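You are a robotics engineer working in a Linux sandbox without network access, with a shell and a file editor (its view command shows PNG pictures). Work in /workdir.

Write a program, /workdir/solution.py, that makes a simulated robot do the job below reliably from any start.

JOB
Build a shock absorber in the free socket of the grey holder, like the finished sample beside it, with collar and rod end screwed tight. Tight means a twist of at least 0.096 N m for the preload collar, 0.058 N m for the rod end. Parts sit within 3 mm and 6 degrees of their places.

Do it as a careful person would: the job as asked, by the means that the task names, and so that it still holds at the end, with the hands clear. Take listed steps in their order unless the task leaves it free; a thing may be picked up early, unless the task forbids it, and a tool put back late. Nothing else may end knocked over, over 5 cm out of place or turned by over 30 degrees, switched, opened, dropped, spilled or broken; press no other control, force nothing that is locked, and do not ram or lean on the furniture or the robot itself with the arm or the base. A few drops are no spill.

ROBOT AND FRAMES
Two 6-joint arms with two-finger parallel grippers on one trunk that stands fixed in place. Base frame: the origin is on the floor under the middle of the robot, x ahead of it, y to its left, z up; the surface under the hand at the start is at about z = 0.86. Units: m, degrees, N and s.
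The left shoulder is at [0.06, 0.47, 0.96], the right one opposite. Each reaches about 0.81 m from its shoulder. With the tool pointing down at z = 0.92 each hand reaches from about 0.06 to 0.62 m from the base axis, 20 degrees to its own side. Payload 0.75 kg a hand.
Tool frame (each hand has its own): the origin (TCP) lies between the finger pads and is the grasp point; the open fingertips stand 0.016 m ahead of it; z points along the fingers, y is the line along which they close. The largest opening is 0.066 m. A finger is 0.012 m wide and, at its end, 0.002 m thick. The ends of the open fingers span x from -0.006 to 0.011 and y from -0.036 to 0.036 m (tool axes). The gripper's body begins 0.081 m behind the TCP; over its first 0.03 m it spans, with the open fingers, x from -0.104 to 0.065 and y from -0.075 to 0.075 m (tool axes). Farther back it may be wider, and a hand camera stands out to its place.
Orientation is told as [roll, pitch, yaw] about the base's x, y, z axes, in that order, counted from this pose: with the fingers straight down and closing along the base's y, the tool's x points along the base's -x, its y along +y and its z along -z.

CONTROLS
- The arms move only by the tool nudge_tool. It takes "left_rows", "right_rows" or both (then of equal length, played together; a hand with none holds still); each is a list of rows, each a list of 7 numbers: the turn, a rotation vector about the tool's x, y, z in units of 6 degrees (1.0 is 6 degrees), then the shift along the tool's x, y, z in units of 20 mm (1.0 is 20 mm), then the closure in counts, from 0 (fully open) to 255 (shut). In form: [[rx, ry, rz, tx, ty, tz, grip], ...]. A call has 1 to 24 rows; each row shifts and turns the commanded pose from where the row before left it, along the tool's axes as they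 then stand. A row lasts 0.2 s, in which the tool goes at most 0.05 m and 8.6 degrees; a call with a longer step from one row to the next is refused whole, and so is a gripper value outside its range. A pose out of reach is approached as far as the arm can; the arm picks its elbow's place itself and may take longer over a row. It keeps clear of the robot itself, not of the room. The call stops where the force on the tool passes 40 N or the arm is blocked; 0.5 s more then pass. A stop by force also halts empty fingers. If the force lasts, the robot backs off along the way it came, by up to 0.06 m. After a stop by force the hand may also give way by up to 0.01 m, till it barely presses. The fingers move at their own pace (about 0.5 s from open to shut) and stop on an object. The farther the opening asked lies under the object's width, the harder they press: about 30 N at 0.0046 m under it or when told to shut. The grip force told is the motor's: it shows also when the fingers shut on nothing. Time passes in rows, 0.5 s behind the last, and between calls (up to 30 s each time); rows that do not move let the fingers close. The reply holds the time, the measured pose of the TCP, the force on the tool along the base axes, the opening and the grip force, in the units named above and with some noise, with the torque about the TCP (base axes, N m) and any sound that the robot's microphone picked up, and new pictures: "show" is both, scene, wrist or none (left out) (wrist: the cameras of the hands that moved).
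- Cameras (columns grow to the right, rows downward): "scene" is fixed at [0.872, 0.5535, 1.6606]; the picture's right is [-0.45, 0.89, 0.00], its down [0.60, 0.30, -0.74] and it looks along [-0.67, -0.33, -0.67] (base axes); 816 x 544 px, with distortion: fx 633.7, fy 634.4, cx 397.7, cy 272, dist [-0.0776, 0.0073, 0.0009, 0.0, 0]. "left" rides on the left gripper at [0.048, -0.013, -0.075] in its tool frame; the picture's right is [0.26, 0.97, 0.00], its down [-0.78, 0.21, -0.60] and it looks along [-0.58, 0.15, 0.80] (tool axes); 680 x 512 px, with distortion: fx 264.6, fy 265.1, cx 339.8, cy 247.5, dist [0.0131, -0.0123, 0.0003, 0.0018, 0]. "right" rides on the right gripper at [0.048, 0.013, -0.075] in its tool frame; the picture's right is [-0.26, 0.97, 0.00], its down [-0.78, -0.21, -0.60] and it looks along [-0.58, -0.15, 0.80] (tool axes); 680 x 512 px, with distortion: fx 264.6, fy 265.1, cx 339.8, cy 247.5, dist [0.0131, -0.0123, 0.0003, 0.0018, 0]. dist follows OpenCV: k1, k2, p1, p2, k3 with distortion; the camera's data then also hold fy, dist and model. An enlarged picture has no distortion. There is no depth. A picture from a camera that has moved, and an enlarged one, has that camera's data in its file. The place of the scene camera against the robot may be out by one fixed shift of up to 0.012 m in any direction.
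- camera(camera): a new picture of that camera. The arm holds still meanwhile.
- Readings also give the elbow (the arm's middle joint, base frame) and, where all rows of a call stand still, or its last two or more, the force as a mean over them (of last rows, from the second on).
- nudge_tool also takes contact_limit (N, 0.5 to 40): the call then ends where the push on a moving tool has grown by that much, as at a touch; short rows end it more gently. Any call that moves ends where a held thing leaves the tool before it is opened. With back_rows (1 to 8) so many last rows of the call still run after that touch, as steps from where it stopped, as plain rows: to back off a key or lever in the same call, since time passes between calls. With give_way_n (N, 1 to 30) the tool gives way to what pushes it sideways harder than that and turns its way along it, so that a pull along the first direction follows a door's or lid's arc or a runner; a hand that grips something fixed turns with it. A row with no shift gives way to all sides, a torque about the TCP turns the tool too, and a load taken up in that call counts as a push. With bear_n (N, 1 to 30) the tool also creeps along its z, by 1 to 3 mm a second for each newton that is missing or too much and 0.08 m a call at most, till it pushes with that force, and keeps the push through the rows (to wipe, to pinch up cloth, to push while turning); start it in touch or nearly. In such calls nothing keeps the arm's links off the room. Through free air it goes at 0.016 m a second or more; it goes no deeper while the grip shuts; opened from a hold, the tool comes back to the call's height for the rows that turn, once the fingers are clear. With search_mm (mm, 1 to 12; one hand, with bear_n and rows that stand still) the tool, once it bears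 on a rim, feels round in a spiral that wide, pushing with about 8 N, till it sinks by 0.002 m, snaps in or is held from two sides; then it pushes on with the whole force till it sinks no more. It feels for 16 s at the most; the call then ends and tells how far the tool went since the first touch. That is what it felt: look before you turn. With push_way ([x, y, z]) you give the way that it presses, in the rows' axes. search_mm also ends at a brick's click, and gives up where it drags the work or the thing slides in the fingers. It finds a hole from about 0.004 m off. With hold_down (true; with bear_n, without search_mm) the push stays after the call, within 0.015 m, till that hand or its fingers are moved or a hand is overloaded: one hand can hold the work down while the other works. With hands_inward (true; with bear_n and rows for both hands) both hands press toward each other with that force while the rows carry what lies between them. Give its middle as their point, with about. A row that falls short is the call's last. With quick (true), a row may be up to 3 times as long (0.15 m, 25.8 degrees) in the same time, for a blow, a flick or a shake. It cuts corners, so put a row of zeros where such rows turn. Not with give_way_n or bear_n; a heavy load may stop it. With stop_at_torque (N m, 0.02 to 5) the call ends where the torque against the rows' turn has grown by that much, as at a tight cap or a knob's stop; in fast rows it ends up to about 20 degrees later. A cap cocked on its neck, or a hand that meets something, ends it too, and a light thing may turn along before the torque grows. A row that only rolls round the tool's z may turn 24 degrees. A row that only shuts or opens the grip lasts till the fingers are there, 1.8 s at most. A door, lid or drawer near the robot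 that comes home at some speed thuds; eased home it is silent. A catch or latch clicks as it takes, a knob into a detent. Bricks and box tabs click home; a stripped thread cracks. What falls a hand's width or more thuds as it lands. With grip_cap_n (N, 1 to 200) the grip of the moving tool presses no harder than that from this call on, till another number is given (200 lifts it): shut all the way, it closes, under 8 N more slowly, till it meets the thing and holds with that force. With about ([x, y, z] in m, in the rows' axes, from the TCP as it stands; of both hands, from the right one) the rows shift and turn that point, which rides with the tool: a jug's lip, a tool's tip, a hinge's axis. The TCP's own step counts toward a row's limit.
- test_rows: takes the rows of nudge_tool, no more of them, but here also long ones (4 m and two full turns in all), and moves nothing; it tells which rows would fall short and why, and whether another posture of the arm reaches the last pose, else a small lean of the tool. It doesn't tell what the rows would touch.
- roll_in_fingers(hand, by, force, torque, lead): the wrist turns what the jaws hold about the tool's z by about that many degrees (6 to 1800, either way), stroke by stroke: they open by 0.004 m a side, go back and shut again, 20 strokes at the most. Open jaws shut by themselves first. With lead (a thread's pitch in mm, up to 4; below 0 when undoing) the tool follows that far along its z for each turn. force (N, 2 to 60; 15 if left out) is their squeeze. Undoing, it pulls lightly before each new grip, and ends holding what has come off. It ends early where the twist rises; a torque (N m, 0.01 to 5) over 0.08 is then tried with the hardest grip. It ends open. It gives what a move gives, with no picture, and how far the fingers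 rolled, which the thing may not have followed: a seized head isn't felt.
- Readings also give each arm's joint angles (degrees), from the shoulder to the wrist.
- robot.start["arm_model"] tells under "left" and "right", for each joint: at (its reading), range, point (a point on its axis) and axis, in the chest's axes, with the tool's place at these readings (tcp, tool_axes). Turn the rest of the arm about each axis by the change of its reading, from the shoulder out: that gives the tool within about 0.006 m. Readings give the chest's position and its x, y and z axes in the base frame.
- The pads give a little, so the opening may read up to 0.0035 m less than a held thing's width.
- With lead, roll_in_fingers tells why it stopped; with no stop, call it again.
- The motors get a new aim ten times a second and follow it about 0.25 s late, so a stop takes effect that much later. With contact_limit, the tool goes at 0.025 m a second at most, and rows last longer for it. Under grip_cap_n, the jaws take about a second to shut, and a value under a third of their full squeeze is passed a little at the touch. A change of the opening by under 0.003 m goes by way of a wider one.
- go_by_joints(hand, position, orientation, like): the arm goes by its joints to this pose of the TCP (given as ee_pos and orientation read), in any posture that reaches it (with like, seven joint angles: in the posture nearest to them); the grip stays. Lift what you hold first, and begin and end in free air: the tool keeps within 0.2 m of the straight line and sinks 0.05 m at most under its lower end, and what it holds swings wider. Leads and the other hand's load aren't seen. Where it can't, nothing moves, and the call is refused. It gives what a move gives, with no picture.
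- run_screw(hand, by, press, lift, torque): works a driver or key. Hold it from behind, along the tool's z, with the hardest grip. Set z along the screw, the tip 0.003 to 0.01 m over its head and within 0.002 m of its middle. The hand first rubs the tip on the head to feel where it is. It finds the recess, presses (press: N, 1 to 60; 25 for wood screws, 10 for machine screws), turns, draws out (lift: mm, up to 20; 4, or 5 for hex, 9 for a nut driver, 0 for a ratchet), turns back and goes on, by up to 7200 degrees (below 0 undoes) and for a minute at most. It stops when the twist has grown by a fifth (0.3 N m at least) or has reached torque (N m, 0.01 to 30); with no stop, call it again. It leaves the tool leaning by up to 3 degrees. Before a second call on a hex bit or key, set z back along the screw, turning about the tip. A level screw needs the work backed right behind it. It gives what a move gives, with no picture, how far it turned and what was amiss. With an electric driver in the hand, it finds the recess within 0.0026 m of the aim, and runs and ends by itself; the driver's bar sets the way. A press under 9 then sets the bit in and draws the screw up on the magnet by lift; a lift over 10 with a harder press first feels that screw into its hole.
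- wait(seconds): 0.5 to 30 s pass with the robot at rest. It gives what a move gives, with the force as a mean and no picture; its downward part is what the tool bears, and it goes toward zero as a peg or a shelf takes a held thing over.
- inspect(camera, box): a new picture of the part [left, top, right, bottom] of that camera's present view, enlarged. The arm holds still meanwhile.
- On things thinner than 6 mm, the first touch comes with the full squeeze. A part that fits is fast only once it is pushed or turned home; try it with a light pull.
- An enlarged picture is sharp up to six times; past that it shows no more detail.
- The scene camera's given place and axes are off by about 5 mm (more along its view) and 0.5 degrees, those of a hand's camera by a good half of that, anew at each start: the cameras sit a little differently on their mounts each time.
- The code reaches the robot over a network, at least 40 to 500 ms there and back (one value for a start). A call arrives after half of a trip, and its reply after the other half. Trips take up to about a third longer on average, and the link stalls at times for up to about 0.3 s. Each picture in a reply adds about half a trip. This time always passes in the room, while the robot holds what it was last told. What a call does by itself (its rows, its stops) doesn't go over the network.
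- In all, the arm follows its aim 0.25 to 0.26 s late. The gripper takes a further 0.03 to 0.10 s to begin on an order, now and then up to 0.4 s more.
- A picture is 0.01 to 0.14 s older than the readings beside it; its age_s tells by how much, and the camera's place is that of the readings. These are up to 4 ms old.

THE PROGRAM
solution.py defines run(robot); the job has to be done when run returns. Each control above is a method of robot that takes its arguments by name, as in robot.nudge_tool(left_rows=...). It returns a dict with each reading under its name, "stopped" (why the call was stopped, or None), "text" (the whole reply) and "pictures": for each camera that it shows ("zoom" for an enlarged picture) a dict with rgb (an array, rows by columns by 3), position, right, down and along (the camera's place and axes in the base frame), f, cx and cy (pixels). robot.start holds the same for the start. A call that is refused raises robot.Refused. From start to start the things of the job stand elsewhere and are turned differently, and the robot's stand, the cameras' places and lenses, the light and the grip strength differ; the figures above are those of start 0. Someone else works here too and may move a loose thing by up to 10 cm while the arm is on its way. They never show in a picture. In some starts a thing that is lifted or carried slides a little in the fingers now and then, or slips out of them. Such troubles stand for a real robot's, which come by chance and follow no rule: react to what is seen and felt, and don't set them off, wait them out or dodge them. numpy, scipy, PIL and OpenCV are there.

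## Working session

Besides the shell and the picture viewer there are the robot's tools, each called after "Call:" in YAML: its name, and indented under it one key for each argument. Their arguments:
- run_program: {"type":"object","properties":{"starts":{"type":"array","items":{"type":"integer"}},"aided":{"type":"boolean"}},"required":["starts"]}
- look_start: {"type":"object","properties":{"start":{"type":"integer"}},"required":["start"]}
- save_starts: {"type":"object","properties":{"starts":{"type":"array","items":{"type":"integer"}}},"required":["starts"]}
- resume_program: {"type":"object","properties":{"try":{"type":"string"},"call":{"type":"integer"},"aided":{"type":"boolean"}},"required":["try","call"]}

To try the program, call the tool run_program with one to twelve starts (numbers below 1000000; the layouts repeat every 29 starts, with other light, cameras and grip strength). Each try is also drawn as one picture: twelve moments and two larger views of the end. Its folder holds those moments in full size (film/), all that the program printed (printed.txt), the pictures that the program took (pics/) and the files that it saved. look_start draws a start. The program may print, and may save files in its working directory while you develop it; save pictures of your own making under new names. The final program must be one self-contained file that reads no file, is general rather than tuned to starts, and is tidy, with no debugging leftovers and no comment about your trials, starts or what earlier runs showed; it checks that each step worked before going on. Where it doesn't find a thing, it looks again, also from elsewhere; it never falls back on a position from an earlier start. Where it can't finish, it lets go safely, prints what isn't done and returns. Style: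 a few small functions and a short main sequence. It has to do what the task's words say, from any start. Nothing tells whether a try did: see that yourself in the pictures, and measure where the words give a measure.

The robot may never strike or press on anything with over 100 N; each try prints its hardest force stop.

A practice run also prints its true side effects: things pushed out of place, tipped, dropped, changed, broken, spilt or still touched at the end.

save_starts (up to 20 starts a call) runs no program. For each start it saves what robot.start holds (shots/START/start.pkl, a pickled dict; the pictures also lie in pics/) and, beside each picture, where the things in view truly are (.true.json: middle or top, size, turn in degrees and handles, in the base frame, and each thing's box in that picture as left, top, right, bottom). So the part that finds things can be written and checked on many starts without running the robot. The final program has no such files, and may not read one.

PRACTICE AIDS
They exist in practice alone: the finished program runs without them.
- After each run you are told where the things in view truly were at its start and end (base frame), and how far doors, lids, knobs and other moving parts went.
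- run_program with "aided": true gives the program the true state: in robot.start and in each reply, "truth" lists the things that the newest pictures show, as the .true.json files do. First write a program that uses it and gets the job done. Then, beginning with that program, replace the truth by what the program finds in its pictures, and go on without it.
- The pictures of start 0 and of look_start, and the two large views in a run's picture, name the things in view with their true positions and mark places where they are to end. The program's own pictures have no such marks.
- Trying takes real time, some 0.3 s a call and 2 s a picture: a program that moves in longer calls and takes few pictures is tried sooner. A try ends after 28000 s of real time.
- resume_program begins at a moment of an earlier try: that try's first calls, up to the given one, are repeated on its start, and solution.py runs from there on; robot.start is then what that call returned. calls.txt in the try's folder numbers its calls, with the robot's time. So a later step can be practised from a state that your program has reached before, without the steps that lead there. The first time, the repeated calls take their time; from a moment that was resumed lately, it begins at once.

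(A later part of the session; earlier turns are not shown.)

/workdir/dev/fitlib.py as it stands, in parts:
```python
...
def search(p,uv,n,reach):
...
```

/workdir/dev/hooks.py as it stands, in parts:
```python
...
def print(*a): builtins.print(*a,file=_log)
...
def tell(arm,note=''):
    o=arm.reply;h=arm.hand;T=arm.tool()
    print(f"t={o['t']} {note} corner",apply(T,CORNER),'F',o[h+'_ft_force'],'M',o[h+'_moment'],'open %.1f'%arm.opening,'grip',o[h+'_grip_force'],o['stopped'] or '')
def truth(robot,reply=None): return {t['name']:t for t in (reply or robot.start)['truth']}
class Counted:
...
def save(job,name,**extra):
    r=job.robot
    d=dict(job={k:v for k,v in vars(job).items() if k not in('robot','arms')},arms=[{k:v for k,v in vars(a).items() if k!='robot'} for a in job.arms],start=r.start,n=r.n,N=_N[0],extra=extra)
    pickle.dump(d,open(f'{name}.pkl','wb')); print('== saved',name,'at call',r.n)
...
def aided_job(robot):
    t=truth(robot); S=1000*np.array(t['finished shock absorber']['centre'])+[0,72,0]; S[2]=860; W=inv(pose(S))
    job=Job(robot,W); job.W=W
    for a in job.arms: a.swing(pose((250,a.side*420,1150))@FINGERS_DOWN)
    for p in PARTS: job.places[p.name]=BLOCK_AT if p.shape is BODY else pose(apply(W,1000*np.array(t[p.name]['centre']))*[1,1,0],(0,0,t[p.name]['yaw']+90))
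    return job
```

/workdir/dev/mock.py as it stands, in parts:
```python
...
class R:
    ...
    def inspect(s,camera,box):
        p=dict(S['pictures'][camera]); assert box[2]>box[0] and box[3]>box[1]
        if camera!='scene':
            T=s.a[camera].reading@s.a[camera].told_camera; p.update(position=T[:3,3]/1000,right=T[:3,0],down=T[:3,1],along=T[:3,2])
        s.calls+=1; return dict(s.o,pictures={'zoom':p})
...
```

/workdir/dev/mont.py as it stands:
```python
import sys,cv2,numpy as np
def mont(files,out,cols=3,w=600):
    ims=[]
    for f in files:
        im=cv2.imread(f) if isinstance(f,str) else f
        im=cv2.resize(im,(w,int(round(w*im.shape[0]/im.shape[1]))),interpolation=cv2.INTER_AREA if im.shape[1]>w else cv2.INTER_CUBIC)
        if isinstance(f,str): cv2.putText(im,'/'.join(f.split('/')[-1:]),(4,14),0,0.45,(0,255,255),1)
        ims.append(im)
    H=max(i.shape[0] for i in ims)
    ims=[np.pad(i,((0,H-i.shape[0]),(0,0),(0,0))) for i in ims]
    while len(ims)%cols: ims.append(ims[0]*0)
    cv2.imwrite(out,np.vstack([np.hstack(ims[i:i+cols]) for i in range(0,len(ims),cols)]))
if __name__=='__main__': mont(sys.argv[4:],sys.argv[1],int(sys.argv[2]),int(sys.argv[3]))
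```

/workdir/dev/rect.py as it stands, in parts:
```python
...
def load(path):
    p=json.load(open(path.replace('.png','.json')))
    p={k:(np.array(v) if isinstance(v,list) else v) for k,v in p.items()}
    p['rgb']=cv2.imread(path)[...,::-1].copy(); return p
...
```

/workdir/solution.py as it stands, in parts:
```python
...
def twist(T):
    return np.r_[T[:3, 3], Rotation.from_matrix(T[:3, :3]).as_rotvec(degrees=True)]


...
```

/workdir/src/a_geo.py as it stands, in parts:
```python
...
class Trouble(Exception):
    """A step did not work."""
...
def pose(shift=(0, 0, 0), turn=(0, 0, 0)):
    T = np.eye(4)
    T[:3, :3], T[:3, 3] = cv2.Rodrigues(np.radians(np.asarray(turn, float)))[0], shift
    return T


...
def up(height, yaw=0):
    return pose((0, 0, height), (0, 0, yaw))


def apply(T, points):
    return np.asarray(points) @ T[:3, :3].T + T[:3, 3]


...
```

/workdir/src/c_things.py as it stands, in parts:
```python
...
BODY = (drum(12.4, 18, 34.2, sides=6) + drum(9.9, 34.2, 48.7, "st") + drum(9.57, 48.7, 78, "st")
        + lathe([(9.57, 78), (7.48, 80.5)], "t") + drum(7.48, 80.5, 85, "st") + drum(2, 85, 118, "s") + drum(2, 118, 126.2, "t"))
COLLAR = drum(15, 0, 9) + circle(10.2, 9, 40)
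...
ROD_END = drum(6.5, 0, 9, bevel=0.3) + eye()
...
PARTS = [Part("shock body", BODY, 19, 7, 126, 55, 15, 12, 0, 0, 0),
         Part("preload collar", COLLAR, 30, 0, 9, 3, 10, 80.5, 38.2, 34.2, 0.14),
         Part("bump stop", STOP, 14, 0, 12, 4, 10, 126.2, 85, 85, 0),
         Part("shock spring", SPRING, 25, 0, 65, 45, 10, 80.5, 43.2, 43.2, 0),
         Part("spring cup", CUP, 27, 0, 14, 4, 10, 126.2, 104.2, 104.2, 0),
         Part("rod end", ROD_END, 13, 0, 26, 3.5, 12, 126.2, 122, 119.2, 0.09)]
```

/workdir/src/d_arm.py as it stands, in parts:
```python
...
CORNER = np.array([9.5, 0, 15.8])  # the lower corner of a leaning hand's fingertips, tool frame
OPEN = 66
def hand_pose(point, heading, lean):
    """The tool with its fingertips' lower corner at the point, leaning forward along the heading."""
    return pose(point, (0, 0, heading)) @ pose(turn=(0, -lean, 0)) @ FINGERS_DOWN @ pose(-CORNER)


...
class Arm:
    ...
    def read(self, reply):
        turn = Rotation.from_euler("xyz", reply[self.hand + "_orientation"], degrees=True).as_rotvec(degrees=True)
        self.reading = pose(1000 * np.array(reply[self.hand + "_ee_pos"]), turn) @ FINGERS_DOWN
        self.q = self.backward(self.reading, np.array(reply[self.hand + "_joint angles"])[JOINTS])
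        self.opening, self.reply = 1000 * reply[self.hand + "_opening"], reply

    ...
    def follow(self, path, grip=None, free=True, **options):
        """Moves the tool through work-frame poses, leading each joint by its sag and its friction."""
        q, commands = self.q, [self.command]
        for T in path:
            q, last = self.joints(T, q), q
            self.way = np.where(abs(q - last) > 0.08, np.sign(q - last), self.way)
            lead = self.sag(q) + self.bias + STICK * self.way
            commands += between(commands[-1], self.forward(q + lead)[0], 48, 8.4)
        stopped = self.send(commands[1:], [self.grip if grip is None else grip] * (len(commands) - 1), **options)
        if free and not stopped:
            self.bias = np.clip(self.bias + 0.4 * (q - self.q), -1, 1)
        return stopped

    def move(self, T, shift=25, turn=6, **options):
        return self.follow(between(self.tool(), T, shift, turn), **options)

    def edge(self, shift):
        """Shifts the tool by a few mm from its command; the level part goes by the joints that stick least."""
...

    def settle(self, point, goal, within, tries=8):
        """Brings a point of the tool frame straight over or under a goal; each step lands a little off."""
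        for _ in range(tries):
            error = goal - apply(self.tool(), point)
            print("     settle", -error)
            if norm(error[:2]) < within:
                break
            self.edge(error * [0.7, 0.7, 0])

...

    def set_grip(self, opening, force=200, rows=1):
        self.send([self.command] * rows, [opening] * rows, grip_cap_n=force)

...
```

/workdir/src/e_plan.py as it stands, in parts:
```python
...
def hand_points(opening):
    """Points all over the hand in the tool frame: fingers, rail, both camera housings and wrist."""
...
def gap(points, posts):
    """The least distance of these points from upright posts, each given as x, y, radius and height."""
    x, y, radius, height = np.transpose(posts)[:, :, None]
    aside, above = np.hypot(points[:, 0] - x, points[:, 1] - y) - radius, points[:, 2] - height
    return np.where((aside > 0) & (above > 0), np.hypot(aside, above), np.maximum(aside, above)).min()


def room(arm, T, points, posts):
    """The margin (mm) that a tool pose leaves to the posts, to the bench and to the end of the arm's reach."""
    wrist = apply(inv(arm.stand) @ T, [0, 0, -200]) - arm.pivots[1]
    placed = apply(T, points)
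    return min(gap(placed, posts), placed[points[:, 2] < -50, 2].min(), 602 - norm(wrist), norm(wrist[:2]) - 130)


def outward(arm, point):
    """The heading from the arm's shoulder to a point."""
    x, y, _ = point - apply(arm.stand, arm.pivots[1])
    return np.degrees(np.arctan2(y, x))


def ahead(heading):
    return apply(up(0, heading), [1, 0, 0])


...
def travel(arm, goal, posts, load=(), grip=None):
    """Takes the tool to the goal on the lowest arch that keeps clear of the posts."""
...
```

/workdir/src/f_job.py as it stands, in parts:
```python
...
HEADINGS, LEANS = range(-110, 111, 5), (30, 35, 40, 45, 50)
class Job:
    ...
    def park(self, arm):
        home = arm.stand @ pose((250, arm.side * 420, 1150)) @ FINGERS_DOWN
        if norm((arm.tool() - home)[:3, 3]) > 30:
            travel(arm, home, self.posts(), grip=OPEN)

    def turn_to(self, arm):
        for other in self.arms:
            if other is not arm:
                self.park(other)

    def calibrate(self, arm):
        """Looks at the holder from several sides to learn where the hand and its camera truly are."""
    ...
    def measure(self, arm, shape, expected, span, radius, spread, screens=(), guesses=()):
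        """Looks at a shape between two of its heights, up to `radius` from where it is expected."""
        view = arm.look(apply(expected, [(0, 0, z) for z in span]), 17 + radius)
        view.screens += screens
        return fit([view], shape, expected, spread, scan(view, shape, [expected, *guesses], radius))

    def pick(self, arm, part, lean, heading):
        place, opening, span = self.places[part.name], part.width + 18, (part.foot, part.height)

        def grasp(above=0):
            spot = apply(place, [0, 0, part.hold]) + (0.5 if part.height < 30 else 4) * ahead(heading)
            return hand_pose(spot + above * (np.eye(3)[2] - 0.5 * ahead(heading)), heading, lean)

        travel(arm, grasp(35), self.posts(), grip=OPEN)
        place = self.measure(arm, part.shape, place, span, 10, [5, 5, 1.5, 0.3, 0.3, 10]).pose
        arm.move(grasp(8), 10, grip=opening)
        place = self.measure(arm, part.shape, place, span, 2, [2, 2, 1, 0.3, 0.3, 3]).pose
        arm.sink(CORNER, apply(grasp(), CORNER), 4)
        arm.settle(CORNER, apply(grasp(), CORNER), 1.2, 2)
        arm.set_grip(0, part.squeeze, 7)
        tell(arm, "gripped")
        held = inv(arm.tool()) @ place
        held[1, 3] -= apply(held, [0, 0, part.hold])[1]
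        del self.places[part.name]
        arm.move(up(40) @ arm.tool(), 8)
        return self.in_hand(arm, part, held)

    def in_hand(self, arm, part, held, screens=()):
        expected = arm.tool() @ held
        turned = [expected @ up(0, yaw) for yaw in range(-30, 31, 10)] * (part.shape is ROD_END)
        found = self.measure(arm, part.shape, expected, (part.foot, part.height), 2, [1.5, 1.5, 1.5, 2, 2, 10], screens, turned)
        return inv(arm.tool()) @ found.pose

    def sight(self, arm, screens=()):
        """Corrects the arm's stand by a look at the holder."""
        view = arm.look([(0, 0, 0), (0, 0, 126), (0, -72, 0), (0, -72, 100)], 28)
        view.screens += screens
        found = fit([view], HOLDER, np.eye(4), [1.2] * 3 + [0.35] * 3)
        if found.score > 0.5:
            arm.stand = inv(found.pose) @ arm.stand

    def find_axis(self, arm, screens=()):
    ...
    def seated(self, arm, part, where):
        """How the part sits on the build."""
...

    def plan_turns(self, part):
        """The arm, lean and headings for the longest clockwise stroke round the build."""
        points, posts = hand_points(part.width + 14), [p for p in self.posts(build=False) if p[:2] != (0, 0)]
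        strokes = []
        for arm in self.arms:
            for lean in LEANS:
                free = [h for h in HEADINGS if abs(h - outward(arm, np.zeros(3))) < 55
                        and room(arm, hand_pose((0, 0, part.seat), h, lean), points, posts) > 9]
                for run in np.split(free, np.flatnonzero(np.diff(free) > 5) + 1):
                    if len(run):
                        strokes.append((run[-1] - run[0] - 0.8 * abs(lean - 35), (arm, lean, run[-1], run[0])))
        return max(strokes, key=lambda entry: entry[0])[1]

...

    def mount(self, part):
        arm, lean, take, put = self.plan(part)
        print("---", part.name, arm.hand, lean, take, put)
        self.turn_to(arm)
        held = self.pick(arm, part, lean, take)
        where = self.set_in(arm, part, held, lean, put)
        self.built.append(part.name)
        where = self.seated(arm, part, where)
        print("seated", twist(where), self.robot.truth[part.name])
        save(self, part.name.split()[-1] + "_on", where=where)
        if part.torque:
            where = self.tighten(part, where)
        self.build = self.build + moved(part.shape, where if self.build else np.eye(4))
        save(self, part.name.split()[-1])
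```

```bash
cd /workdir; for r in 020_start4 020_start3 019_start4 019_start3; do [ -f runs/$r/log.txt ] && grep -h " sink\|^---\|pushed corner" runs/$r/log.txt | python3 -c "
import sys,re
out=[]
for l in sys.stdin:
    if l.startswith('---'): out.append('\n'+l.strip()+':')
    elif 'pushed' in l: out.append('|P'+re.search(r'F \[.*?, .*?, (.*?)\]',l).group(1)+'|')
    else:
        n=re.findall(r'-?\d+\.?\d*(?:e-?\d+)?',l); out.append(f'{float(n[2]):.0f}/{n[6]}')
print(' '.join(out))
"; done; python3 - <<'E'
import json
for t in json.load(open(f'/workdir/shots/0/pics/000_scene.true.json'))['things']: print(t)
E
```

```text
--- shock body left 35 -45 -45: 6/-0.4 5/0.0 20/1.4 13/1.7 4/1.9 1/2.5 -3/2.0 3/-0.8 2/2.2 0/0.7 8/0.7 2/2.6 -0/4.7 |P4.7| 
--- preload collar right 45 45 0: 6/2.1 5/2.1 3/1.9 0/2.1 51/-1.2 41/2.0 30/-3.5 23/1.9 15/0.8 11/-1.9 7/1.7 4/2.0 2/1.4 -4/-1.6 34/-1.6 |P-0.1| 48/2.0 40/2.6 34/0.4 28/0.8 21/-0.1 15/1.3 6/0.4 -0/0.9 6/1.4 6/0.7 4/2.0 2/1.6 -1/1.7 38/1.7 35/1.9 |P1.1| 51/-1.0 39/2.6 31/1.5 28/-1.2 20/1.1 14/1.3 6/0.5 11/2.4 6/2.3 2/1.7 2/-1.3 1/0.2 1/1.7 -1/0.7 38/0.7 34/1.2 26/1.9 19/2.1 12/1.6 5/2.1 2/1.8 0/2.7 |P2.7| 
--- bump stop left 35 -50 -45: 9/0.7 7/2.7 4/2.2 -2/2.6 19/2.7 11/3.3 3/0.5 1/2.6 -1/1.1 5/1.1 3/2.6 0/2.6 37/2.6 28/-1.7 25/3.9 17/1.2 11/2.5 3/1.3 2/6.1 2/7.6 |P9.9| 
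--- shock spring left 35 -55 -45: 11/0.1 11/1.2 7/2.4 4/0.5 -1/2.0 53/3.4 45/2.4 39/2.7 31/2.6 27/-0.4 18/2.0 12/2.4 7/0.7 2/1.5 -2/0.3 4/1.7 4/1.8 3/2.8 -1/1.3 33/1.3 28/2.0 21/2.4 14/2.4 6/3.0 1/5.5 1/3.0 |P3.0| 
--- spring cup right 40 25 10: 4/1.4 4/1.5 2/0.6 -1/0.1 6/2.7 -1/3.7 6/1.7 4/2.1 0/-1.2 18/-1.2 10/1.9 4/1.6 1/2.8 2/0.6 1/8.7 |P5.4| 
--- rod end right 35 30 30: 7/1.2 6/1.0 4/1.8 9/2.0 0/2.9 4/1.8 4/2.7 1/3.1 1/3.8 1/0.5 |P4.5|

--- shock body left 35 -55 -55: 6/0.4 7/2.3 4/3.3 -1/1.2 19/2.0 11/2.9 4/2.3 1/1.8 -1/1.6 6/1.6 3/2.0 0/1.2 8/1.2 2/2.6 -0/1.3 |P1.3| 
--- preload collar left 35 -65 -55: 8/0.3 6/0.6 6/2.6 2/2.9 -0/2.6 55/3.2 47/3.3 39/2.2 32/2.3 25/2.6 18/2.6 12/1.2 4/2.6 -2/0.5 5/2.4 4/3.2 1/0.4 -1/1.9 37/1.9 32/2.1 24/1.7 18/2.6 12/2.1 4/2.1 -0/1.7 |P1.7|

--- shock body left 35 -45 -45: |P3.0| 
--- preload collar left 50 -20 -45: |P2.2|

--- shock body left 35 -55 -55: |P2.1| 
--- preload collar left 35 -65 -55: |P0.8| |P2.3|
{'name': 'shock body', 'centre': [0.375, 0.008, 0.925], 'size': [0.022, 0.025, 0.119], 'yaw': -90.0, 'tilt': 0, 'foot_top_z': [0.865, 0.984], 'box': [223, 296, 244, 347]}
{'name': 'bump stop', 'centre': [0.415, 0.032, 0.866], 'size': [0.014, 0.014, 0.012], 'yaw': -5.0, 'tilt': 0, 'foot_top_z': [0.86, 0.872], 'box': [229, 364, 240, 375]}
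{'name': 'shock spring', 'centre': [0.309, 0.085, 0.892], 'size': [0.025, 0.025, 0.065], 'yaw': 94.0, 'tilt': 0, 'foot_top_z': [0.86, 0.925], 'box': [286, 307, 306, 345]}
{'name': 'spring cup', 'centre': [0.462, 0.003, 0.867], 'size': [0.027, 0.027, 0.014], 'yaw': -152.0, 'tilt': 0, 'foot_top_z': [0.86, 0.874], 'box': [192, 376, 211, 392]}
{'name': 'preload collar', 'centre': [0.334, -0.187, 0.865], 'size': [0.03, 0.03, 0.009], 'yaw': -110.0, 'tilt': 0, 'foot_top_z': [0.86, 0.869], 'box': [157, 288, 174, 304]}
{'name': 'rod end', 'centre': [0.32, -0.126, 0.873], 'size': [0.014, 0.013, 0.026], 'yaw': 133.0, 'tilt': 0, 'foot_top_z': [0.86, 0.886], 'box': [191, 292, 201, 306]}
{'name': 'car lead', 'centre': [0.45, 0.602, 0.937], 'corners': [[0.481, 0.614, 0.952], [0.481, 0.614, 0.952], [0.421, 0.585, 0.92], [0.421, 0.585, 0.92]], 'top_z': 0.952, 'box': [577, 499, 599, 540]}
{'name': 'car lead', 'centre': [0.46, 0.603, 0.936], 'corners': [[0.487, 0.612, 0.952], [0.487, 0.612, 0.952], [0.437, 0.588, 0.92], [0.437, 0.588, 0.92]], 'top_z': 0.952, 'box': [578, 510, 595, 539]}
{'name': 'finished shock absorber', 'centre': [0.425, -0.152, 0.936], 'size': [0.03, 0.03, 0.138], 'yaw': -90.0, 'tilt': 0, 'foot_top_z': [0.867, 1.005], 'box': [118, 274, 149, 331]}
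{'name': 'car plug', 'centre': [0.494, 0.614, 0.955], 'size': [0.014, 0.008, 0.023], 'yaw': 98.0, 'tilt': 107, 'foot_top_z': [0.948, 0.962], 'box': [587, 538, 602, 558]}
{'name': 'left front wheel', 'centre': [0.465, 0.694, 0.91], 'moves': 'turns', 'axis': [0.73, -0.68, 0.0], 'pivot': [0.474, 0.685, 0.91], 'now': -0.0, 'shut_open': [0.0, 360.0], 'box': [633, 541, 675, 559]}
{'name': 'body clip', 'centre': [0.52, 0.682, 0.96], 'size': [0.028, 0.01, 0.001], 'yaw': -43.0, 'tilt': 0, 'foot_top_z': [0.959, 0.96]}
{'name': 'steering knuckle', 'centre': [0.475, 0.66, 0.912], 'moves': 'turns', 'axis': [0.0, 0.0, 1.0], 'pivot': [0.477, 0.683, 0.91], 'now': 0.0, 'shut_open': [0.0, 18.0]}
{'name': 'car power switch', 'centre': [0.409, 0.594, 0.897], 'handles': [[0.409, 0.595, 0.898]], 'moves': 'slides', 'axis': [0.68, 0.73, 0.0], 'now': 0.0, 'shut_open': [0.0, 0.006]}
{'name': 'pinion case lid', 'centre': [0.332, 0.78, 0.884], 'handles': [[0.266, 0.793, 0.883]], 'moves': 'turns', 'axis': [0.19, 0.98, 0.0], 'pivot': [0.396, 0.768, 0.882], 'now': -0.0, 'shut_open': [0.0, 115.0], 'box': [684, 460, 787, 557]}
{'name': 'model car', 'centre': [0.45, 0.563, 0.95], 'size': [0.177, 0.397, 0.132], 'yaw': -43.0, 'tilt': 0, 'foot_top_z': [0.883, 1.016], 'box': [454, 369, 607, 562]}
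```

View /workdir/start0/pics/000_scene.png

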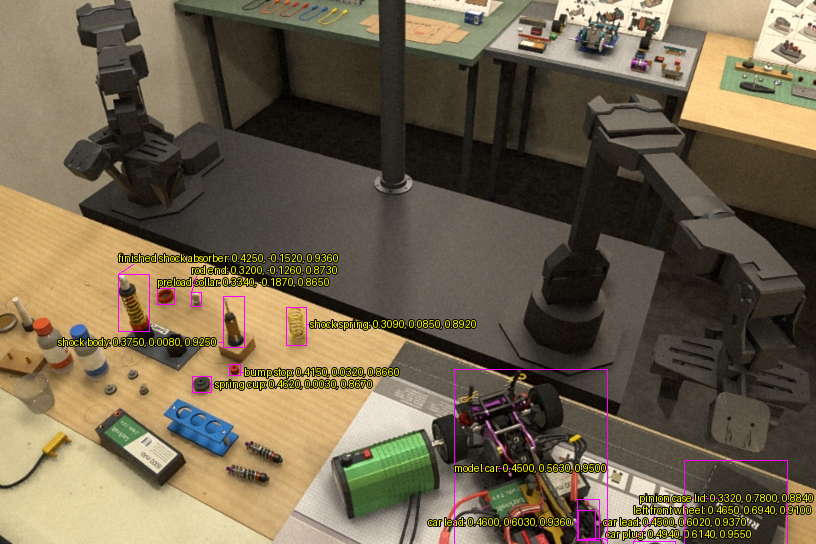

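```bash
cd /workdir; cat dev/mock.py dev/lib.py dev/mk.py; ls runs/020_start4 | grep -v "^fit" | tr '\n' ' '; grep -n "else 3\|else 10" solution.py
```

```text
"""Smoke test: ideal arms, blank pictures, every fit returns what is expected."""
import sys,os,pickle,json,numpy as np,copy,time
k=sys.argv[1] if len(sys.argv)>1 else '3'
os.makedirs(f'/tmp/mock_start{k}',exist_ok=True); os.chdir(f'/tmp/mock_start{k}')
G={'__name__':'sol'}; exec(compile(open('/workdir/solution.py').read(),'solution.py','exec'),G); globals().update({k:v for k,v in G.items() if k not in('print','k','__name__')})
S=pickle.load(open(f'/workdir/shots/{k}/start.pkl','rb')); S['truth']=json.load(open(f'/workdir/shots/{k}/pics/000_scene.true.json'))['things']
G['_fit' if '_fit' in G else 'fit']=lambda views,shape,expected,spread,start=None,reach=8: Fit(expected,.8,np.diag([.1]*6)**2)
G['scan']=lambda view,shape,guesses,*a,**k: guesses[0] if not hasattr(G['scan'],'pair') else (.5,guesses[0])
class R:
    class Refused(Exception): pass
    def __init__(s):
        s.start=S; s.o={k:v for k,v in S.items() if k!='pictures'}; s.o['stopped']=None; s.o['text']=''; s.a={h:Arm(s,h,np.eye(4)) for h in('left','right')}; s.cmd={h:a.command for h,a in s.a.items()}; s.calls=0; s.turned=0
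    def put(s,h,stopped=None):
        a=s.a[h]; q=a.backward(s.cmd[h],a.q); assert np.abs(a.forward(q)[0]-s.cmd[h]).max()<3,('out of reach',h,s.cmd[h]); q=q-a.sag(q); q=a.true=np.clip(getattr(a,'true',q),q-STICK,q+STICK); a.q=q; T=a.forward(q)[0]; a.reading=T
        j=np.zeros(7); j[JOINTS]=q; s.o.update({h+'_ee_pos':list(T[:3,3]/1000),h+'_orientation':list(Rotation.from_matrix((T@FINGERS_DOWN)[:3,:3]).as_euler('xyz',degrees=True)),h+'_joint angles':list(j),'stopped':stopped}); s.calls+=1
        return dict(s.o)
    def nudge_tool(s,left_rows=None,right_rows=None,**o):
        h='left' if left_rows else 'right'; rows=np.array(left_rows or right_rows); assert 1<=len(rows)<=24 and np.isfinite(rows).all()
        for r in rows:
            assert norm(r[:3])*6<=8.6 and norm(r[3:6])*20<=50 and 0<=r[6]<=255,r
            s.cmd[h]=s.cmd[h]@pose(r[3:6]*20,r[:3]*6); s.put(h); s.calls-=1
        s.o[h+'_opening']=max(.0659*(1-r[6]/255),getattr(s,'width',.018)); s.o['t']+=.2*len(rows)+.7
        s.turned+='stop_at_torque' in o
        return s.put(h,'torque' if 'stop_at_torque' in o and s.turned%5 in(4,0) else None)
    def go_by_joints(s,hand,position,orientation,**o):
        s.cmd[hand]=pose(1000*np.array(position),Rotation.from_euler('xyz',orientation,degrees=True).as_rotvec(degrees=True))@FINGERS_DOWN; return s.put(hand)
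    def inspect(s,camera,box):
        p=dict(S['pictures'][camera]); assert box[2]>box[0] and box[3]>box[1]
        if camera!='scene':
            T=s.a[camera].reading@s.a[camera].told_camera; p.update(position=T[:3,3]/1000,right=T[:3,0],down=T[:3,1],along=T[:3,2])
        s.calls+=1; return dict(s.o,pictures={'zoom':p})
    def camera(s,camera): return dict(s.o,pictures={camera:s.inspect(camera,[0,0,1,1])['pictures']['zoom']})
    def wait(s,seconds): return dict(s.o)
r=R(); t=time.time()
try: G['run'](r)
finally: print('calls',r.calls,'robot time %.0f'%r.o['t'],'cpu %.0f'%(time.time()-t))
import glob,pickle,json,sys,time
for f in sorted(glob.glob('/workdir/src/[a-y]_*.py')): exec(compile(open(f).read(),f,'exec'))
np.set_printoptions(suppress=True,linewidth=220,precision=2)
from mont import mont
def draw(view,items,k=1,raw=None):
    im=np.clip(view.rgb if raw is None else raw,0,255).astype(np.uint8)[...,::-1].copy()
    if k!=1: im=cv2.resize(im,None,fx=k,fy=k,interpolation=cv2.INTER_CUBIC)
    for (shape,T),col in zip(items,[(0,255,0),(255,0,255),(255,255,0),(0,0,255)]*3):
        for u in view.edges(shape,T)[0]: cv2.circle(im,tuple(np.round(((u+.5)*k-.5)*16).astype(int)),16,col,-1,cv2.LINE_AA,4)
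    return im
def tool_pose(o,h):
    T=pose(1000*np.array(o[h+'_ee_pos'])); T[:3,:3]=Rotation.from_euler('xyz',o[h+'_orientation'],degrees=True).as_matrix()@np.diag([-1.,1,-1]); return T
def pic(png):
    j=json.load(open(png[:-4]+'.json')); j['rgb']=cv2.imread(png)[...,::-1].copy(); return j
def zooms(run): return sorted(glob.glob(f'/workdir/runs/{run}/pics/*_zoom.png'))
def load_fit(path):
    d=pickle.load(open(path,'rb')); vs=[]
    for v in d['views']:
        raw=cv2.imdecode(v['png'],1); V=View(dict(rgb=raw,f=v['f'],cx=v['cx'],cy=v['cy']),v['camera'],[Piece(*p) for p in v['screens']]); V.raw=raw; V.info=v; vs.append(V)
    d['views']=vs; return d
def crop(view,shape,T,pad=25,size=420,dots=True):
    uv=view.pixels(apply(T,np.concatenate([p.edges[:,0] for p in shape]))); c=(uv.min(0)+uv.max(0))/2; r=(uv.max(0)-uv.min(0)).max()/2+pad; k=size/(2*r)
    M=np.array([[k,0,size/2-k*c[0]],[0,k,size/2-k*c[1]]]); im=cv2.warpAffine(np.clip(255*(view.raw/255.)**.7,0,255).astype(np.uint8)[...,::-1].copy(),M,(size,size),flags=cv2.INTER_CUBIC)
    if dots:
        for u in view.edges(shape,T)[0]: cv2.circle(im,tuple(np.round((M@np.r_[u,1])*16).astype(int)),20,(0,255,0),-1,cv2.LINE_AA,4)
    return im[::-1,::-1].copy()
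import glob,sys
src=''.join(open(f).read() for f in sorted(glob.glob('/workdir/src/[a-y]_*.py')))
for t in sys.argv[1:]: src+='\n\n'+open(t).read()
open('/workdir/solution.py','w').write(src); compile(src,'solution.py','exec'); print(len(src.splitlines()),'lines')
body.pkl body_on.pkl cal.pkl calls.txt collar.pkl collar_on.pkl cup.pkl cup_on.pkl end.pkl end_on.pkl film film.png log.txt pics printed.txt solution.py spring.pkl spring_on.pkl stop.pkl stop_on.pkl 489:              for x in (-2 - 0.33 * back, 3, 35 if 55 < back < 85 else 10 + 0.2 * back)]
665:        return 126.2 if self.build else 30 - part.foot
735:            spot = apply(self.axis, [0, 0, where[2, 3] + (0 if part.shape is COLLAR else 3) - sink])
```

```bash
cd /workdir; sed -n '376,392p' runs/020_start4/calls.txt | cut -c1-260; cat > /tmp/a.py <<'E'
import sys,types; sys.path.insert(0,'/workdir/dev')
from lib import *
m=types.ModuleType('devtypes'); sys.modules['devtypes']=m; m.Piece=Piece
for n in 'collar','spring','end_on','end':
    d=pickle.load(open(f'/workdir/runs/020_start4/{n}.pkl','rb'))
    for a in d['arms']: print(n,a['hand'],'bias',a['bias'],'way',a['way'],'q',a['q'],twist(d['job']['axis']))
E
python3 /tmp/a.py; grep -n "else 3" runs/020_start4/solution.py; grep -n "def arc" -A3 runs/020_start4/solution.py
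```

```text
376 558.5 s inspect
377 558.8 s inspect
378 563.5 s nudge_tool
379 567.2 s nudge_tool
380 567.3 s inspect
381 567.7 s inspect
382 570.2 s nudge_tool
383 572.9 s nudge_tool
384 575.5 s nudge_tool
385 580.0 s nudge_tool
386 581.0 s nudge_tool
387 581.1 s inspect
388 581.5 s inspect
389 586.2 s nudge_tool
390 588.4 s nudge_tool
391 594.0 s nudge_tool
392 595.0 s nudge_tool
collar left bias [-0.11  0.96 -0.4   0.04  0.17 -0.08] way [-1. -1.  1.  1. -1. -1.] q [ 44.98  32.22  72.25   8.27  44.76 -15.95] [-0.15  0.44  0.41 -0.    0.09  0.58]
collar right bias [ 0.06 -0.02  0.14  0.27 -0.1  -0.06] way [-1. -1. -1.  1.  1. -1.] q [ 14.78 -28.56  99.51  -0.46 107.87  15.98] [-0.15  0.44  0.41 -0.    0.09  0.58]
spring left bias [-0.21  1.   -0.31  0.78  0.72 -0.8 ] way [-1. -1.  1. -1. -1. -1.] q [48.18 25.41 77.2  -3.56 41.15  7.06] [ 0.29 -0.34 -0.83 -0.46 -0.02  0.76]
spring right bias [ 0.06 -0.02  0.14  0.27 -0.1  -0.06] way [-1. -1. -1.  1.  1. -1.] q [ 14.78 -28.56  99.51  -0.46 107.87  15.98] [ 0.29 -0.34 -0.83 -0.46 -0.02  0.76]
end_on left bias [ 0.11  1.   -1.    0.14  0.95 -0.57] way [-1. -1. -1. -1.  1. -1.] q [ 13.95 -29.48 100.55   0.02 108.97  16.81] [ 0.1  -0.28  0.02  0.19 -0.08  2.  ]
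end_on right bias [ 0.31 -0.06  0.13 -0.05 -0.2   0.15] way [ 1. -1.  1. -1. -1.  1.] q [ 55.06  31.29  61.04 -16.52  54.08  31.  ] [ 0.1  -0.28  0.02  0.19 -0.08  2.  ]
end left bias [-0.04  0.73 -0.24  0.55  0.78 -0.9 ] way [ 1. -1.  1. -1. -1.  1.] q [ 51.62  24.97  68.46 -12.47  52.45  19.28] [-1.36  1.31 -1.09  0.12  0.33  6.51]
end right bias [ 0.17 -0.14  0.36  0.02 -0.1   0.  ] way [-1. -1. -1.  1.  1. -1.] q [ 15.09 -27.8   98.97  -0.5  107.56  16.28] [-1.36  1.31 -1.09  0.12  0.33  6.51]
665:        return 126.2 if self.build else 30 - part.foot
735:            spot = apply(self.axis, [0, 0, where[2, 3] + (0 if part.shape is COLLAR else 3) - sink])
734:        def arc(start, end, sink=0):
735-            spot = apply(self.axis, [0, 0, where[2, 3] + (0 if part.shape is COLLAR else 3) - sink])
736-            return [hand_pose(spot, h, lean) for h in np.linspace(start, end, int(abs(end - start) / 6) + 2)]
737-
```

```bash
cd /workdir; cat > /tmp/a.py <<'E'
import sys,types; sys.path.insert(0,'/workdir/dev')
from lib import *
seen=set()
for k in range(29):
    S=pickle.load(open(f'/workdir/shots/{k}/start.pkl','rb')); t={t['name']:t for t in json.load(open(f'/workdir/shots/{k}/pics/000_scene.true.json'))['things']}
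    if 'finished shock absorber' not in t: print(k,'missing'); continue
    c=1000*np.array(t['finished shock absorber']['centre'])+[0,72,0]; c[2]=860; W=inv(pose(c))
    r=types.SimpleNamespace(start=S); job=Job(r,W); sh=[a.pivots[1].round() for a in job.arms]
    job.built=['a']*2
    for p in PARTS[2:]:
        if p.name in t: job.places[p.name]=pose(apply(W,1000*np.array(t[p.name]['centre']))*[1,1,0])
    a=job.plan_turns(PARTS[1]); job.places={}; job.built=['a']*6
    b=job.plan_turns(PARTS[5]._replace(seat=129))
    print(k,c[:2],sh[0],'collar',a[0].hand,*a[1:],a[2]-a[3],'| end',b[0].hand,*b[1:],b[2]-b[3])
E
python3 /tmp/a.py
```

```text
0 [425. -80.] [ 60. 470. 960.] collar left 45 -5 -110 105 | end right 35 100 -5 105
1 [ 475. -130.] [ 60. 470. 960.] collar left 50 -35 -75 40 | end right 35 90 -15 105
2 [475.  70.] [ 60. 470. 960.] collar left 50 10 -95 105 | end left 35 10 -95 105
3 [425. -30.] [ 60. 470. 960.] collar left 40 0 -105 105 | end right 35 105 0 105
4 [475.  20.] [ 60. 470. 960.] collar left 30 -15 -100 85 | end left 35 5 -100 105
5 [425.  20.] [ 60. 470. 960.] collar left 30 -15 -105 90 | end left 35 0 -105 105
6 [425.  20.] [ 60. 470. 960.] collar left 30 -15 -105 90 | end left 35 0 -105 105
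7 [425.  20.] [ 60. 470. 960.] collar left 40 0 -105 105 | end left 35 0 -105 105
8 [425.  20.] [ 60. 470. 960.] collar left 40 0 -105 105 | end left 35 0 -105 105
9 [425. -30.] [ 60. 470. 960.] collar left 30 -15 -105 90 | end right 35 105 0 105
10 [475. -80.] [ 60. 470. 960.] collar left 50 -10 -95 85 | end right 35 95 -10 105
11 [475. -30.] [ 60. 470. 960.] collar left 45 -35 -105 70 | end right 35 100 -5 105
12 [425.  70.] [ 60. 470. 960.] collar left 45 5 -100 105 | end left 35 5 -100 105
13 [475. -80.] [ 60. 470. 960.] collar left 50 -10 -95 85 | end right 35 95 -10 105
14 [425. -30.] [ 60. 470. 960.] collar left 40 0 -105 105 | end right 35 105 0 105
15 [425. -80.] [ 60. 470. 960.] collar left 45 -5 -110 105 | end right 35 100 -5 105
16 missing
17 [525. -80.] [ 60. 470. 960.] collar left 50 -35 -75 40 | end right 35 90 -15 105
18 [425.  20.] [ 60. 470. 960.] collar left 40 0 -105 105 | end left 35 0 -105 105
19 [475.  20.] [ 60. 470. 960.] collar left 35 -5 -100 95 | end left 35 5 -100 105
20 [475. -30.] [ 60. 470. 960.] collar left 45 0 -105 105 | end right 35 100 -5 105
21 [425. -80.] [ 60. 470. 960.] collar left 45 -5 -110 105 | end right 35 100 -5 105
22 [ 525. -130.] [ 60. 470. 960.] collar right 30 -15 -15 0 | end right 35 90 -15 105
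23 [425. -30.] [ 60. 470. 960.] collar left 40 0 -105 105 | end right 35 105 0 105
24 [525.  20.] [ 60. 470. 960.] collar left 50 10 -95 105 | end left 50 5 -95 100
25 [475.  20.] [ 60. 470. 960.] collar left 45 5 -100 105 | end left 35 5 -100 105
26 [425. -30.] [ 60. 470. 960.] collar left 40 0 -105 105 | end right 35 105 0 105
27 [475.  20.] [ 60. 470. 960.] collar left 45 5 -100 105 | end left 35 5 -100 105
28 [475. -80.] [ 60. 470. 960.] collar left 45 -15 -90 75 | end right 35 95 -10 105
```

```bash
cd /workdir; cat > /tmp/a.py <<'E'
import sys,types; sys.path.insert(0,'/workdir/dev')
from lib import *
for k in (1,17,22):
    S=pickle.load(open(f'/workdir/shots/{k}/start.pkl','rb')); t={t['name']:t for t in json.load(open(f'/workdir/shots/{k}/pics/000_scene.true.json'))['things']}
    c=1000*np.array(t['finished shock absorber']['centre'])+[0,72,0]; c[2]=860; W=inv(pose(c))
    r=types.SimpleNamespace(start=S); job=Job(r,W)
    job.built=['a']*2
    for p in PARTS[2:]:
        if p.name in t: job.places[p.name]=pose(apply(W,1000*np.array(t[p.name]['centre']))*[1,1,0])
    print(k,c,{n:T[:2,3].round().tolist() for n,T in job.places.items()})
    points, posts = hand_points(44), [p for p in job.posts(build=False) if p[:2] != (0, 0)]
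    for arm in job.arms:
        print(arm.hand,'outward',outward(arm,np.zeros(3)).round())
        for lean in (30,40,50,55,60):
            s=''
            for h in range(-110,61,5):
                T=hand_pose((0,0,34.2),h,lean); pl=apply(T,points); wrist = apply(inv(arm.stand) @ T, [0, 0, -200]) - arm.pivots[1]
                v=[gap(pl,[p]) for p in posts]+[pl[points[:,2]<-50,2].min(),602-norm(wrist)]
                names='SpBCabcd'[:len(posts)]+'TR'
                s+='.' if min(v)>9 else names[int(np.argmin(v))] if min(v)<3 else ','
            print(' ',lean,s)
E
python3 /tmp/a.py; echo "     -110  -80   -50   -20 0     30    60"
```

```text
1 [ 475. -130.  860.] {'bump stop': [-67.0, -95.0], 'shock spring': [-133.0, 121.0], 'spring cup': [-83.0, -212.0], 'rod end': [-102.0, 9.0]}
left outward -55.0
  30 RRRRRRRRRRRRRRRRRRRRRRRRRRRRRRRRRRR
  40 RRRRRRRRRRRRRRRRRRRRRRRRRRRRRRRRRRR
  50 RRRRRR,.........,RRRRRRRRRRRRRRRRRR
  55 RRRRR.............RRRRRRRRRRRRRRRRR
  60 RRRR,,,,,,,,,,,,,,,RRRRRRRRRRRRRRRR
right outward 39.0
  30 RRRRRRR,............,SSSSSSSSSSSSSS
  40 RRRRRRRRR..............,SSSSSSSSSSS
  50 RRRRRRRRRR...............,SSSSSSSSS
  55 RRRRRRRRRR...............,,SSSSSSSS
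  60 RRRRRRRRRR,,,,,,,,,,,,,,,,,SSSSSSSS
17 [525. -80. 860.] {'bump stop': [1.0, -145.0], 'shock spring': [-120.0, 22.0], 'spring cup': [-109.0, -229.0], 'rod end': [-47.0, -151.0]}
left outward -50.0
  30 RRRRRRRRRRRRRRRRRRRRRRRRRRRRRRRRRRR
  40 RRRRRRRRRRR,,,RRRRRRRRRRRRRRRRRRRRR
  50 RRRRRR,.........bbbbRRRRRRRRRRRRRRR
  55 RRRRR......,,,,,bbbbbRRRRRRRRRRRRRR
  60 RRRR,,,,,,,bbbbbbbbbbbRRRRRRRRRRRRR
right outward 40.0
  30 RRRRRRRRRRRRRRRR,...,SSSSSSSSSSSSSS
  40 RRRRRRRRRRRRRRR,,,.....,SSSSSSSSSSS
  50 RRRRRRRRRRRRRRR.bbbbbbbbb,SSSSSSSSS
  55 RRRRRRRRRRRRRRR,bbbbbbbbb,,SSSSSSSS
  60 RRRRRRRRRRRRRRbbbbbbbbbbbbbbbSSSSSS
22 [ 525. -130.  860.] {'bump stop': [-136.0, 213.0], 'shock spring': [-96.0, 12.0], 'spring cup': [-146.0, -10.0], 'rod end': [-54.0, -33.0]}
left outward -52.0
  30 RRRRRRRRRRRRRRRRRRRRRRRRRRRRRRRRRRR
  40 RRRRRRRRRRRRRRRRRRRRRRRRRRRRRRRRRRR
  50 RRRRRRRRRRRRRRRRRRRRRRRRRRRRRRRRRRR
  55 RRRRRRRRR,,,bbbbRRRRRRRRRRRRRRRRRRR
  60 RRRRRRR,,,,,bbbbbbRRRRRRRRRRRRRRRRR
right outward 36.0
  30 RRRRRRRRRRRR........,SSSSSSSSSSSSSS
  40 RRRRRRRRRRRR,,,,bbbbbbbbbSSSSSSSSSS
  50 RRRRRRRRRRRRbbbbbbbbbbbbbbSSSSSSSSS
  55 RRRRRRRRRRRRbbbbbbbbbbbbbbbbSSSSSSS
  60 RRRRRRRRRRRRbbbbbbbbbbbbbbbbbSSSSSS
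     -110  -80   -50   -20 0     30    60
```

```bash
cd /workdir; python3 - <<'E'
import re
p='src/d_arm.py'; s=open(p).read()
s=s.replace("self.bias = np.clip(self.bias + 0.4 * (q - self.q), -1, 1)","self.bias = np.clip(self.bias + 0.4 * np.clip(q - self.q, -1.5, 1.5), -2.5, 2.5)")
a=s.index("    def settle("); b=s.index("    def set_grip(")
s=s[:a]+'''    def settle(self, point, goal, within, height=np.inf, tries=8):
        """Brings a point of the tool frame near a goal, sideways and in height; each step lands a little off."""
        for _ in range(tries):
            error = goal - apply(self.tool(), point)
            print("     settle", -error)
            if norm(error[:2]) < within and abs(error[2]) < height:
                break
            self.edge(0.7 * error * [1, 1, abs(error[2]) > height])

    def sink(self, point, goal, stride):
        """Lowers a point of the tool frame to a goal, keeping it over the goal; tells whether it got there."""
        lag = 0
        while lag < 16 and (lag < 3 or self.reply[self.hand + "_ft_force"][2] < 6):
            error = goal - apply(self.tool(), point)
            print("     sink", -error, "lag %.1f" % lag, self.reply[self.hand + "_ft_force"])
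            if error[2] > -0.8:
                return True
            step = max(error[2], -stride)
            self.edge(np.r_[np.clip(0.6 * error[:2], -1, 1), step])
            lag = max(lag - step - (goal - apply(self.tool(), point) - error)[2], 0)
        return False

'''+s[b:]
open(p,'w').write(s)
p='src/c_things.py'; s=open(p).read()
s=s.replace("80.5, 38.2, 34.2, 0.14)","80.5, 38.2, 34.2, 0.15)").replace("126.2, 85, 85, 0)","126.2, 86, 86, 0)").replace("126.2, 122, 119.2, 0.09)","126.2, 123.4, 119.2, 0.1)")
open(p,'w').write(s)
p='src/f_job.py'; s=open(p).read()
s=s.replace("arm.settle(CORNER, apply(grasp(), CORNER), 1.2, 2)","arm.settle(CORNER, apply(grasp(), CORNER), 1.2, tries=2)")
a=s.index("    def in_hand("); b=s.index("    def sight(")
s=s[:a]+'''    def in_hand(self, arm, part, held, screens=()):
        """How the part lies in the tool frame; it may have slid or swung between the pads."""
        if arm.opening < part.width / 3:
            raise Trouble(f"the {part.name} is not in the hand")
        tool, span = arm.tool(), (part.foot, part.height)
        turned = [tool @ held @ up(0, yaw) for yaw in range(-30, 31, 10)] * (part.shape is ROD_END)
        found = self.measure(arm, part.shape, tool @ held, span, 2, [1.5, 1.5, 1.5, 2, 2, 10], screens, turned)
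        if found.score < 0.55:
            swung = [tool @ up(10) @ pose(turn=(0, angle, 0)) @ up(-10) @ held for angle in range(-24, 25, 6)]
            found = max(found, self.measure(arm, part.shape, tool @ held, span, 12, [5, 2, 5, 8, 8, 10], screens, swung),
                        key=lambda entry: entry.score)
        return inv(tool) @ found.pose

'''+s[b:]
a=s.index("    def plan_turns("); b=s.index("    def mount(")
s=s[:a]+'''    def plan_turns(self, part, height):
        """The arm, lean and headings for a long clockwise stroke round the build."""
        points, posts = hand_points(part.width + 14), [p for p in self.posts(build=False) if p[:2] != (0, 0)]
        strokes = []
        for arm in self.arms:
            easiest = outward(arm, np.zeros(3))
            for lean in range(25, 56, 5):
                free = [h for h in HEADINGS if room(arm, hand_pose((0, 0, height), h, lean), points, posts) > 9]
                for run in np.split(free, np.flatnonzero(np.diff(free) > 5) + 1):
                    strokes += [(min(first - last, 105) - 0.8 * abs(lean - 35) - 0.3 * max(first - easiest, easiest - last),
                                 (arm, lean, first, last)) for first in run for last in run if first > last + 15]
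        if not strokes:
            raise Trouble(f"there is no room to turn the {part.name}")
        return max(strokes, key=lambda entry: entry[0])[1]

    def tighten(self, part, where):
        """Screws the part down stroke by stroke, until it is on its seat and withstands its torque."""
        hold, opening = (0.5 if part.shape is COLLAR else 10), part.width + 14
        arm, lean, first, last = self.plan_turns(part, part.seat + hold)
        print("turns", arm.hand, lean, first, last)
        self.turn_to(arm)

        def spot():
            return apply(self.axis, [0, 0, where[2, 3] + hold])

        def arc(start, end, sink=0):
            return [hand_pose(spot() - [0, 0, sink], h, lean) for h in np.linspace(start, end, int(abs(end - start) / 7) + 2)]

        heading, tight = (first + last) / 2, 0
        travel(arm, pose([0, 0, 20] - 40 * ahead(heading)) @ hand_pose(spot(), heading, lean), self.posts(), grip=opening)
        where = self.seated(arm, part, where)
        arm.move(hand_pose(spot(), heading, lean), 6)
        for stroke in range(90):
            square = first - (first - twist(self.axis @ where)[5]) % 90
            start = square if part.shape is ROD_END and square > last + 15 else first
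            arm.follow(arc(heading, start))
            arm.settle(CORNER, spot(), 2, 1.8, 3)
            arm.set_grip(0, rows=3)
            tell(arm, "shut")
            stopped = arm.follow(arc(start, last, 0.5), free=False, stop_at_torque=part.torque)
            tell(arm, "turned")
            heading = np.degrees(np.arctan2(*arm.tool()[1::-1, 2]))
            arm.follow([arm.tool()] * 2, opening, free=False)
            where = where @ up(0, heading - start)
            if stopped or stroke % 3 == 2:
                where = self.seated(arm, part, where)
                print("stroke", stroke, start, round(heading), twist(where), self.robot.truth[part.name], self.robot.truth["shock body"]["yaw"])
            tight += bool(stopped and where[2, 3] < part.seat + 1)
            if tight == 2:
                arm.move(pose([0, 0, 12] - 25 * ahead(heading)) @ arm.tool(), 8)
                return where
        raise Trouble(f"the {part.name} does not get tight")

'''+s[b:]
open(p,'w').write(s)
E
cat > dev/e7.py <<'E'
def refresh(job,note):
    r=job.robot; r.all=getattr(r,'all',{}) if 'all' in vars(r) else dict(truth(r))
    for cam in ('scene','left','right'):
        r.inspect(camera=cam,box=[0,0,600,450] if cam!='scene' else [0,0,816,544]); 
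        for n,t in r.truth.items():
            if n in [p.name for p in PARTS]:
                o=r.all.get(n)
                if o and n not in job.built and (norm(np.subtract(o['centre'],t['centre']))>.002 or t['tilt']>3): print('!! MOVED',note,n,o['centre'],'->',t['centre'],'tilt',t['tilt'],'yaw',t['yaw'])
                r.all[n]=t
    for p in PARTS:
        if p.name not in job.built:
            t=r.all[p.name]; c=apply(job.W,1000*np.array(t['centre']))
            job.places[p.name]=pose(c*[1,1,0]+[0,0,-2*(p.shape is BODY)],(0,0,t['yaw']+90))
def run(robot):
    import traceback
    robot=Counted(robot); job=aided_job(robot)
    for a in job.arms: job.calibrate(a)
    save(job,'cal')
    for part in PARTS:
        for attempt in range(3):
            refresh(job,'before '+part.name)
            if robot.all[part.name]['tilt']>10: builtins.print('lying',part.name,robot.all[part.name]); return
            try: job.mount(part); break
            except Trouble as e:
                print('!! TROUBLE',e); builtins.print('trouble',part.name,e); save(job,'trouble%d'%robot.n)
                if part.name in job.built: return
                for a in job.arms:
                    if a.opening>3 and a.grip==0: builtins.print('still held'); return
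                    a.move(up(60)@a.tool(),10,grip=OPEN); job.park(a)
    for a in job.arms: job.park(a)
    refresh(job,'end')
E
sed -i 's/        place = self.measure(arm, part.shape, place, span, 10, \[5, 5, 1.5, 0.3, 0.3, 10\]).pose/        found = self.measure(arm, part.shape, place, span, 10, [5, 5, 1.5, 0.3, 0.3, 10])\n        if found.score < 0.42:\n            raise Trouble(f"the {part.name} is not where it was seen")\n        place = found.pose/' src/f_job.py
python3 dev/mk.py dev/hooks.py dev/e7.py && sed -i "s/return dict(s.o,pictures={'zoom':p})/return dict(s.o,pictures={'zoom':p},truth=S['truth'])/" dev/mock.py && python3 dev/mock.py 3 && python3 dev/mock.py 22; grep "turns\|^---" /tmp/mock_start22/log.txt
```

```text
887 lines
trouble preload collar the preload collar does not get tight
calls 577 robot time 1058 cpu 19
trouble preload collar the preload collar does not get tight
calls 576 robot time 682 cpu 12
--- shock body right 35 -10 -10
--- preload collar right 35 50 -5
turns right 30 -15 -50
```

```bash
cd /workdir; sed -i "s/^class R:/G['PARTS'][:]=[p._replace(rest=p.seat) for p in G['PARTS']]\nclass R:/" dev/mock.py; python3 dev/mock.py 22; grep "turns\|^---" /tmp/mock_start22/log.txt
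```

```text
calls 299 robot time 308 cpu 8
--- shock body right 35 -10 -10
--- preload collar right 35 50 -5
turns right 30 -15 -50
--- bump stop right 35 60 10
--- shock spring right 35 45 -5
--- spring cup right 35 45 10
--- rod end right 35 45 30
turns right 35 90 -15
```

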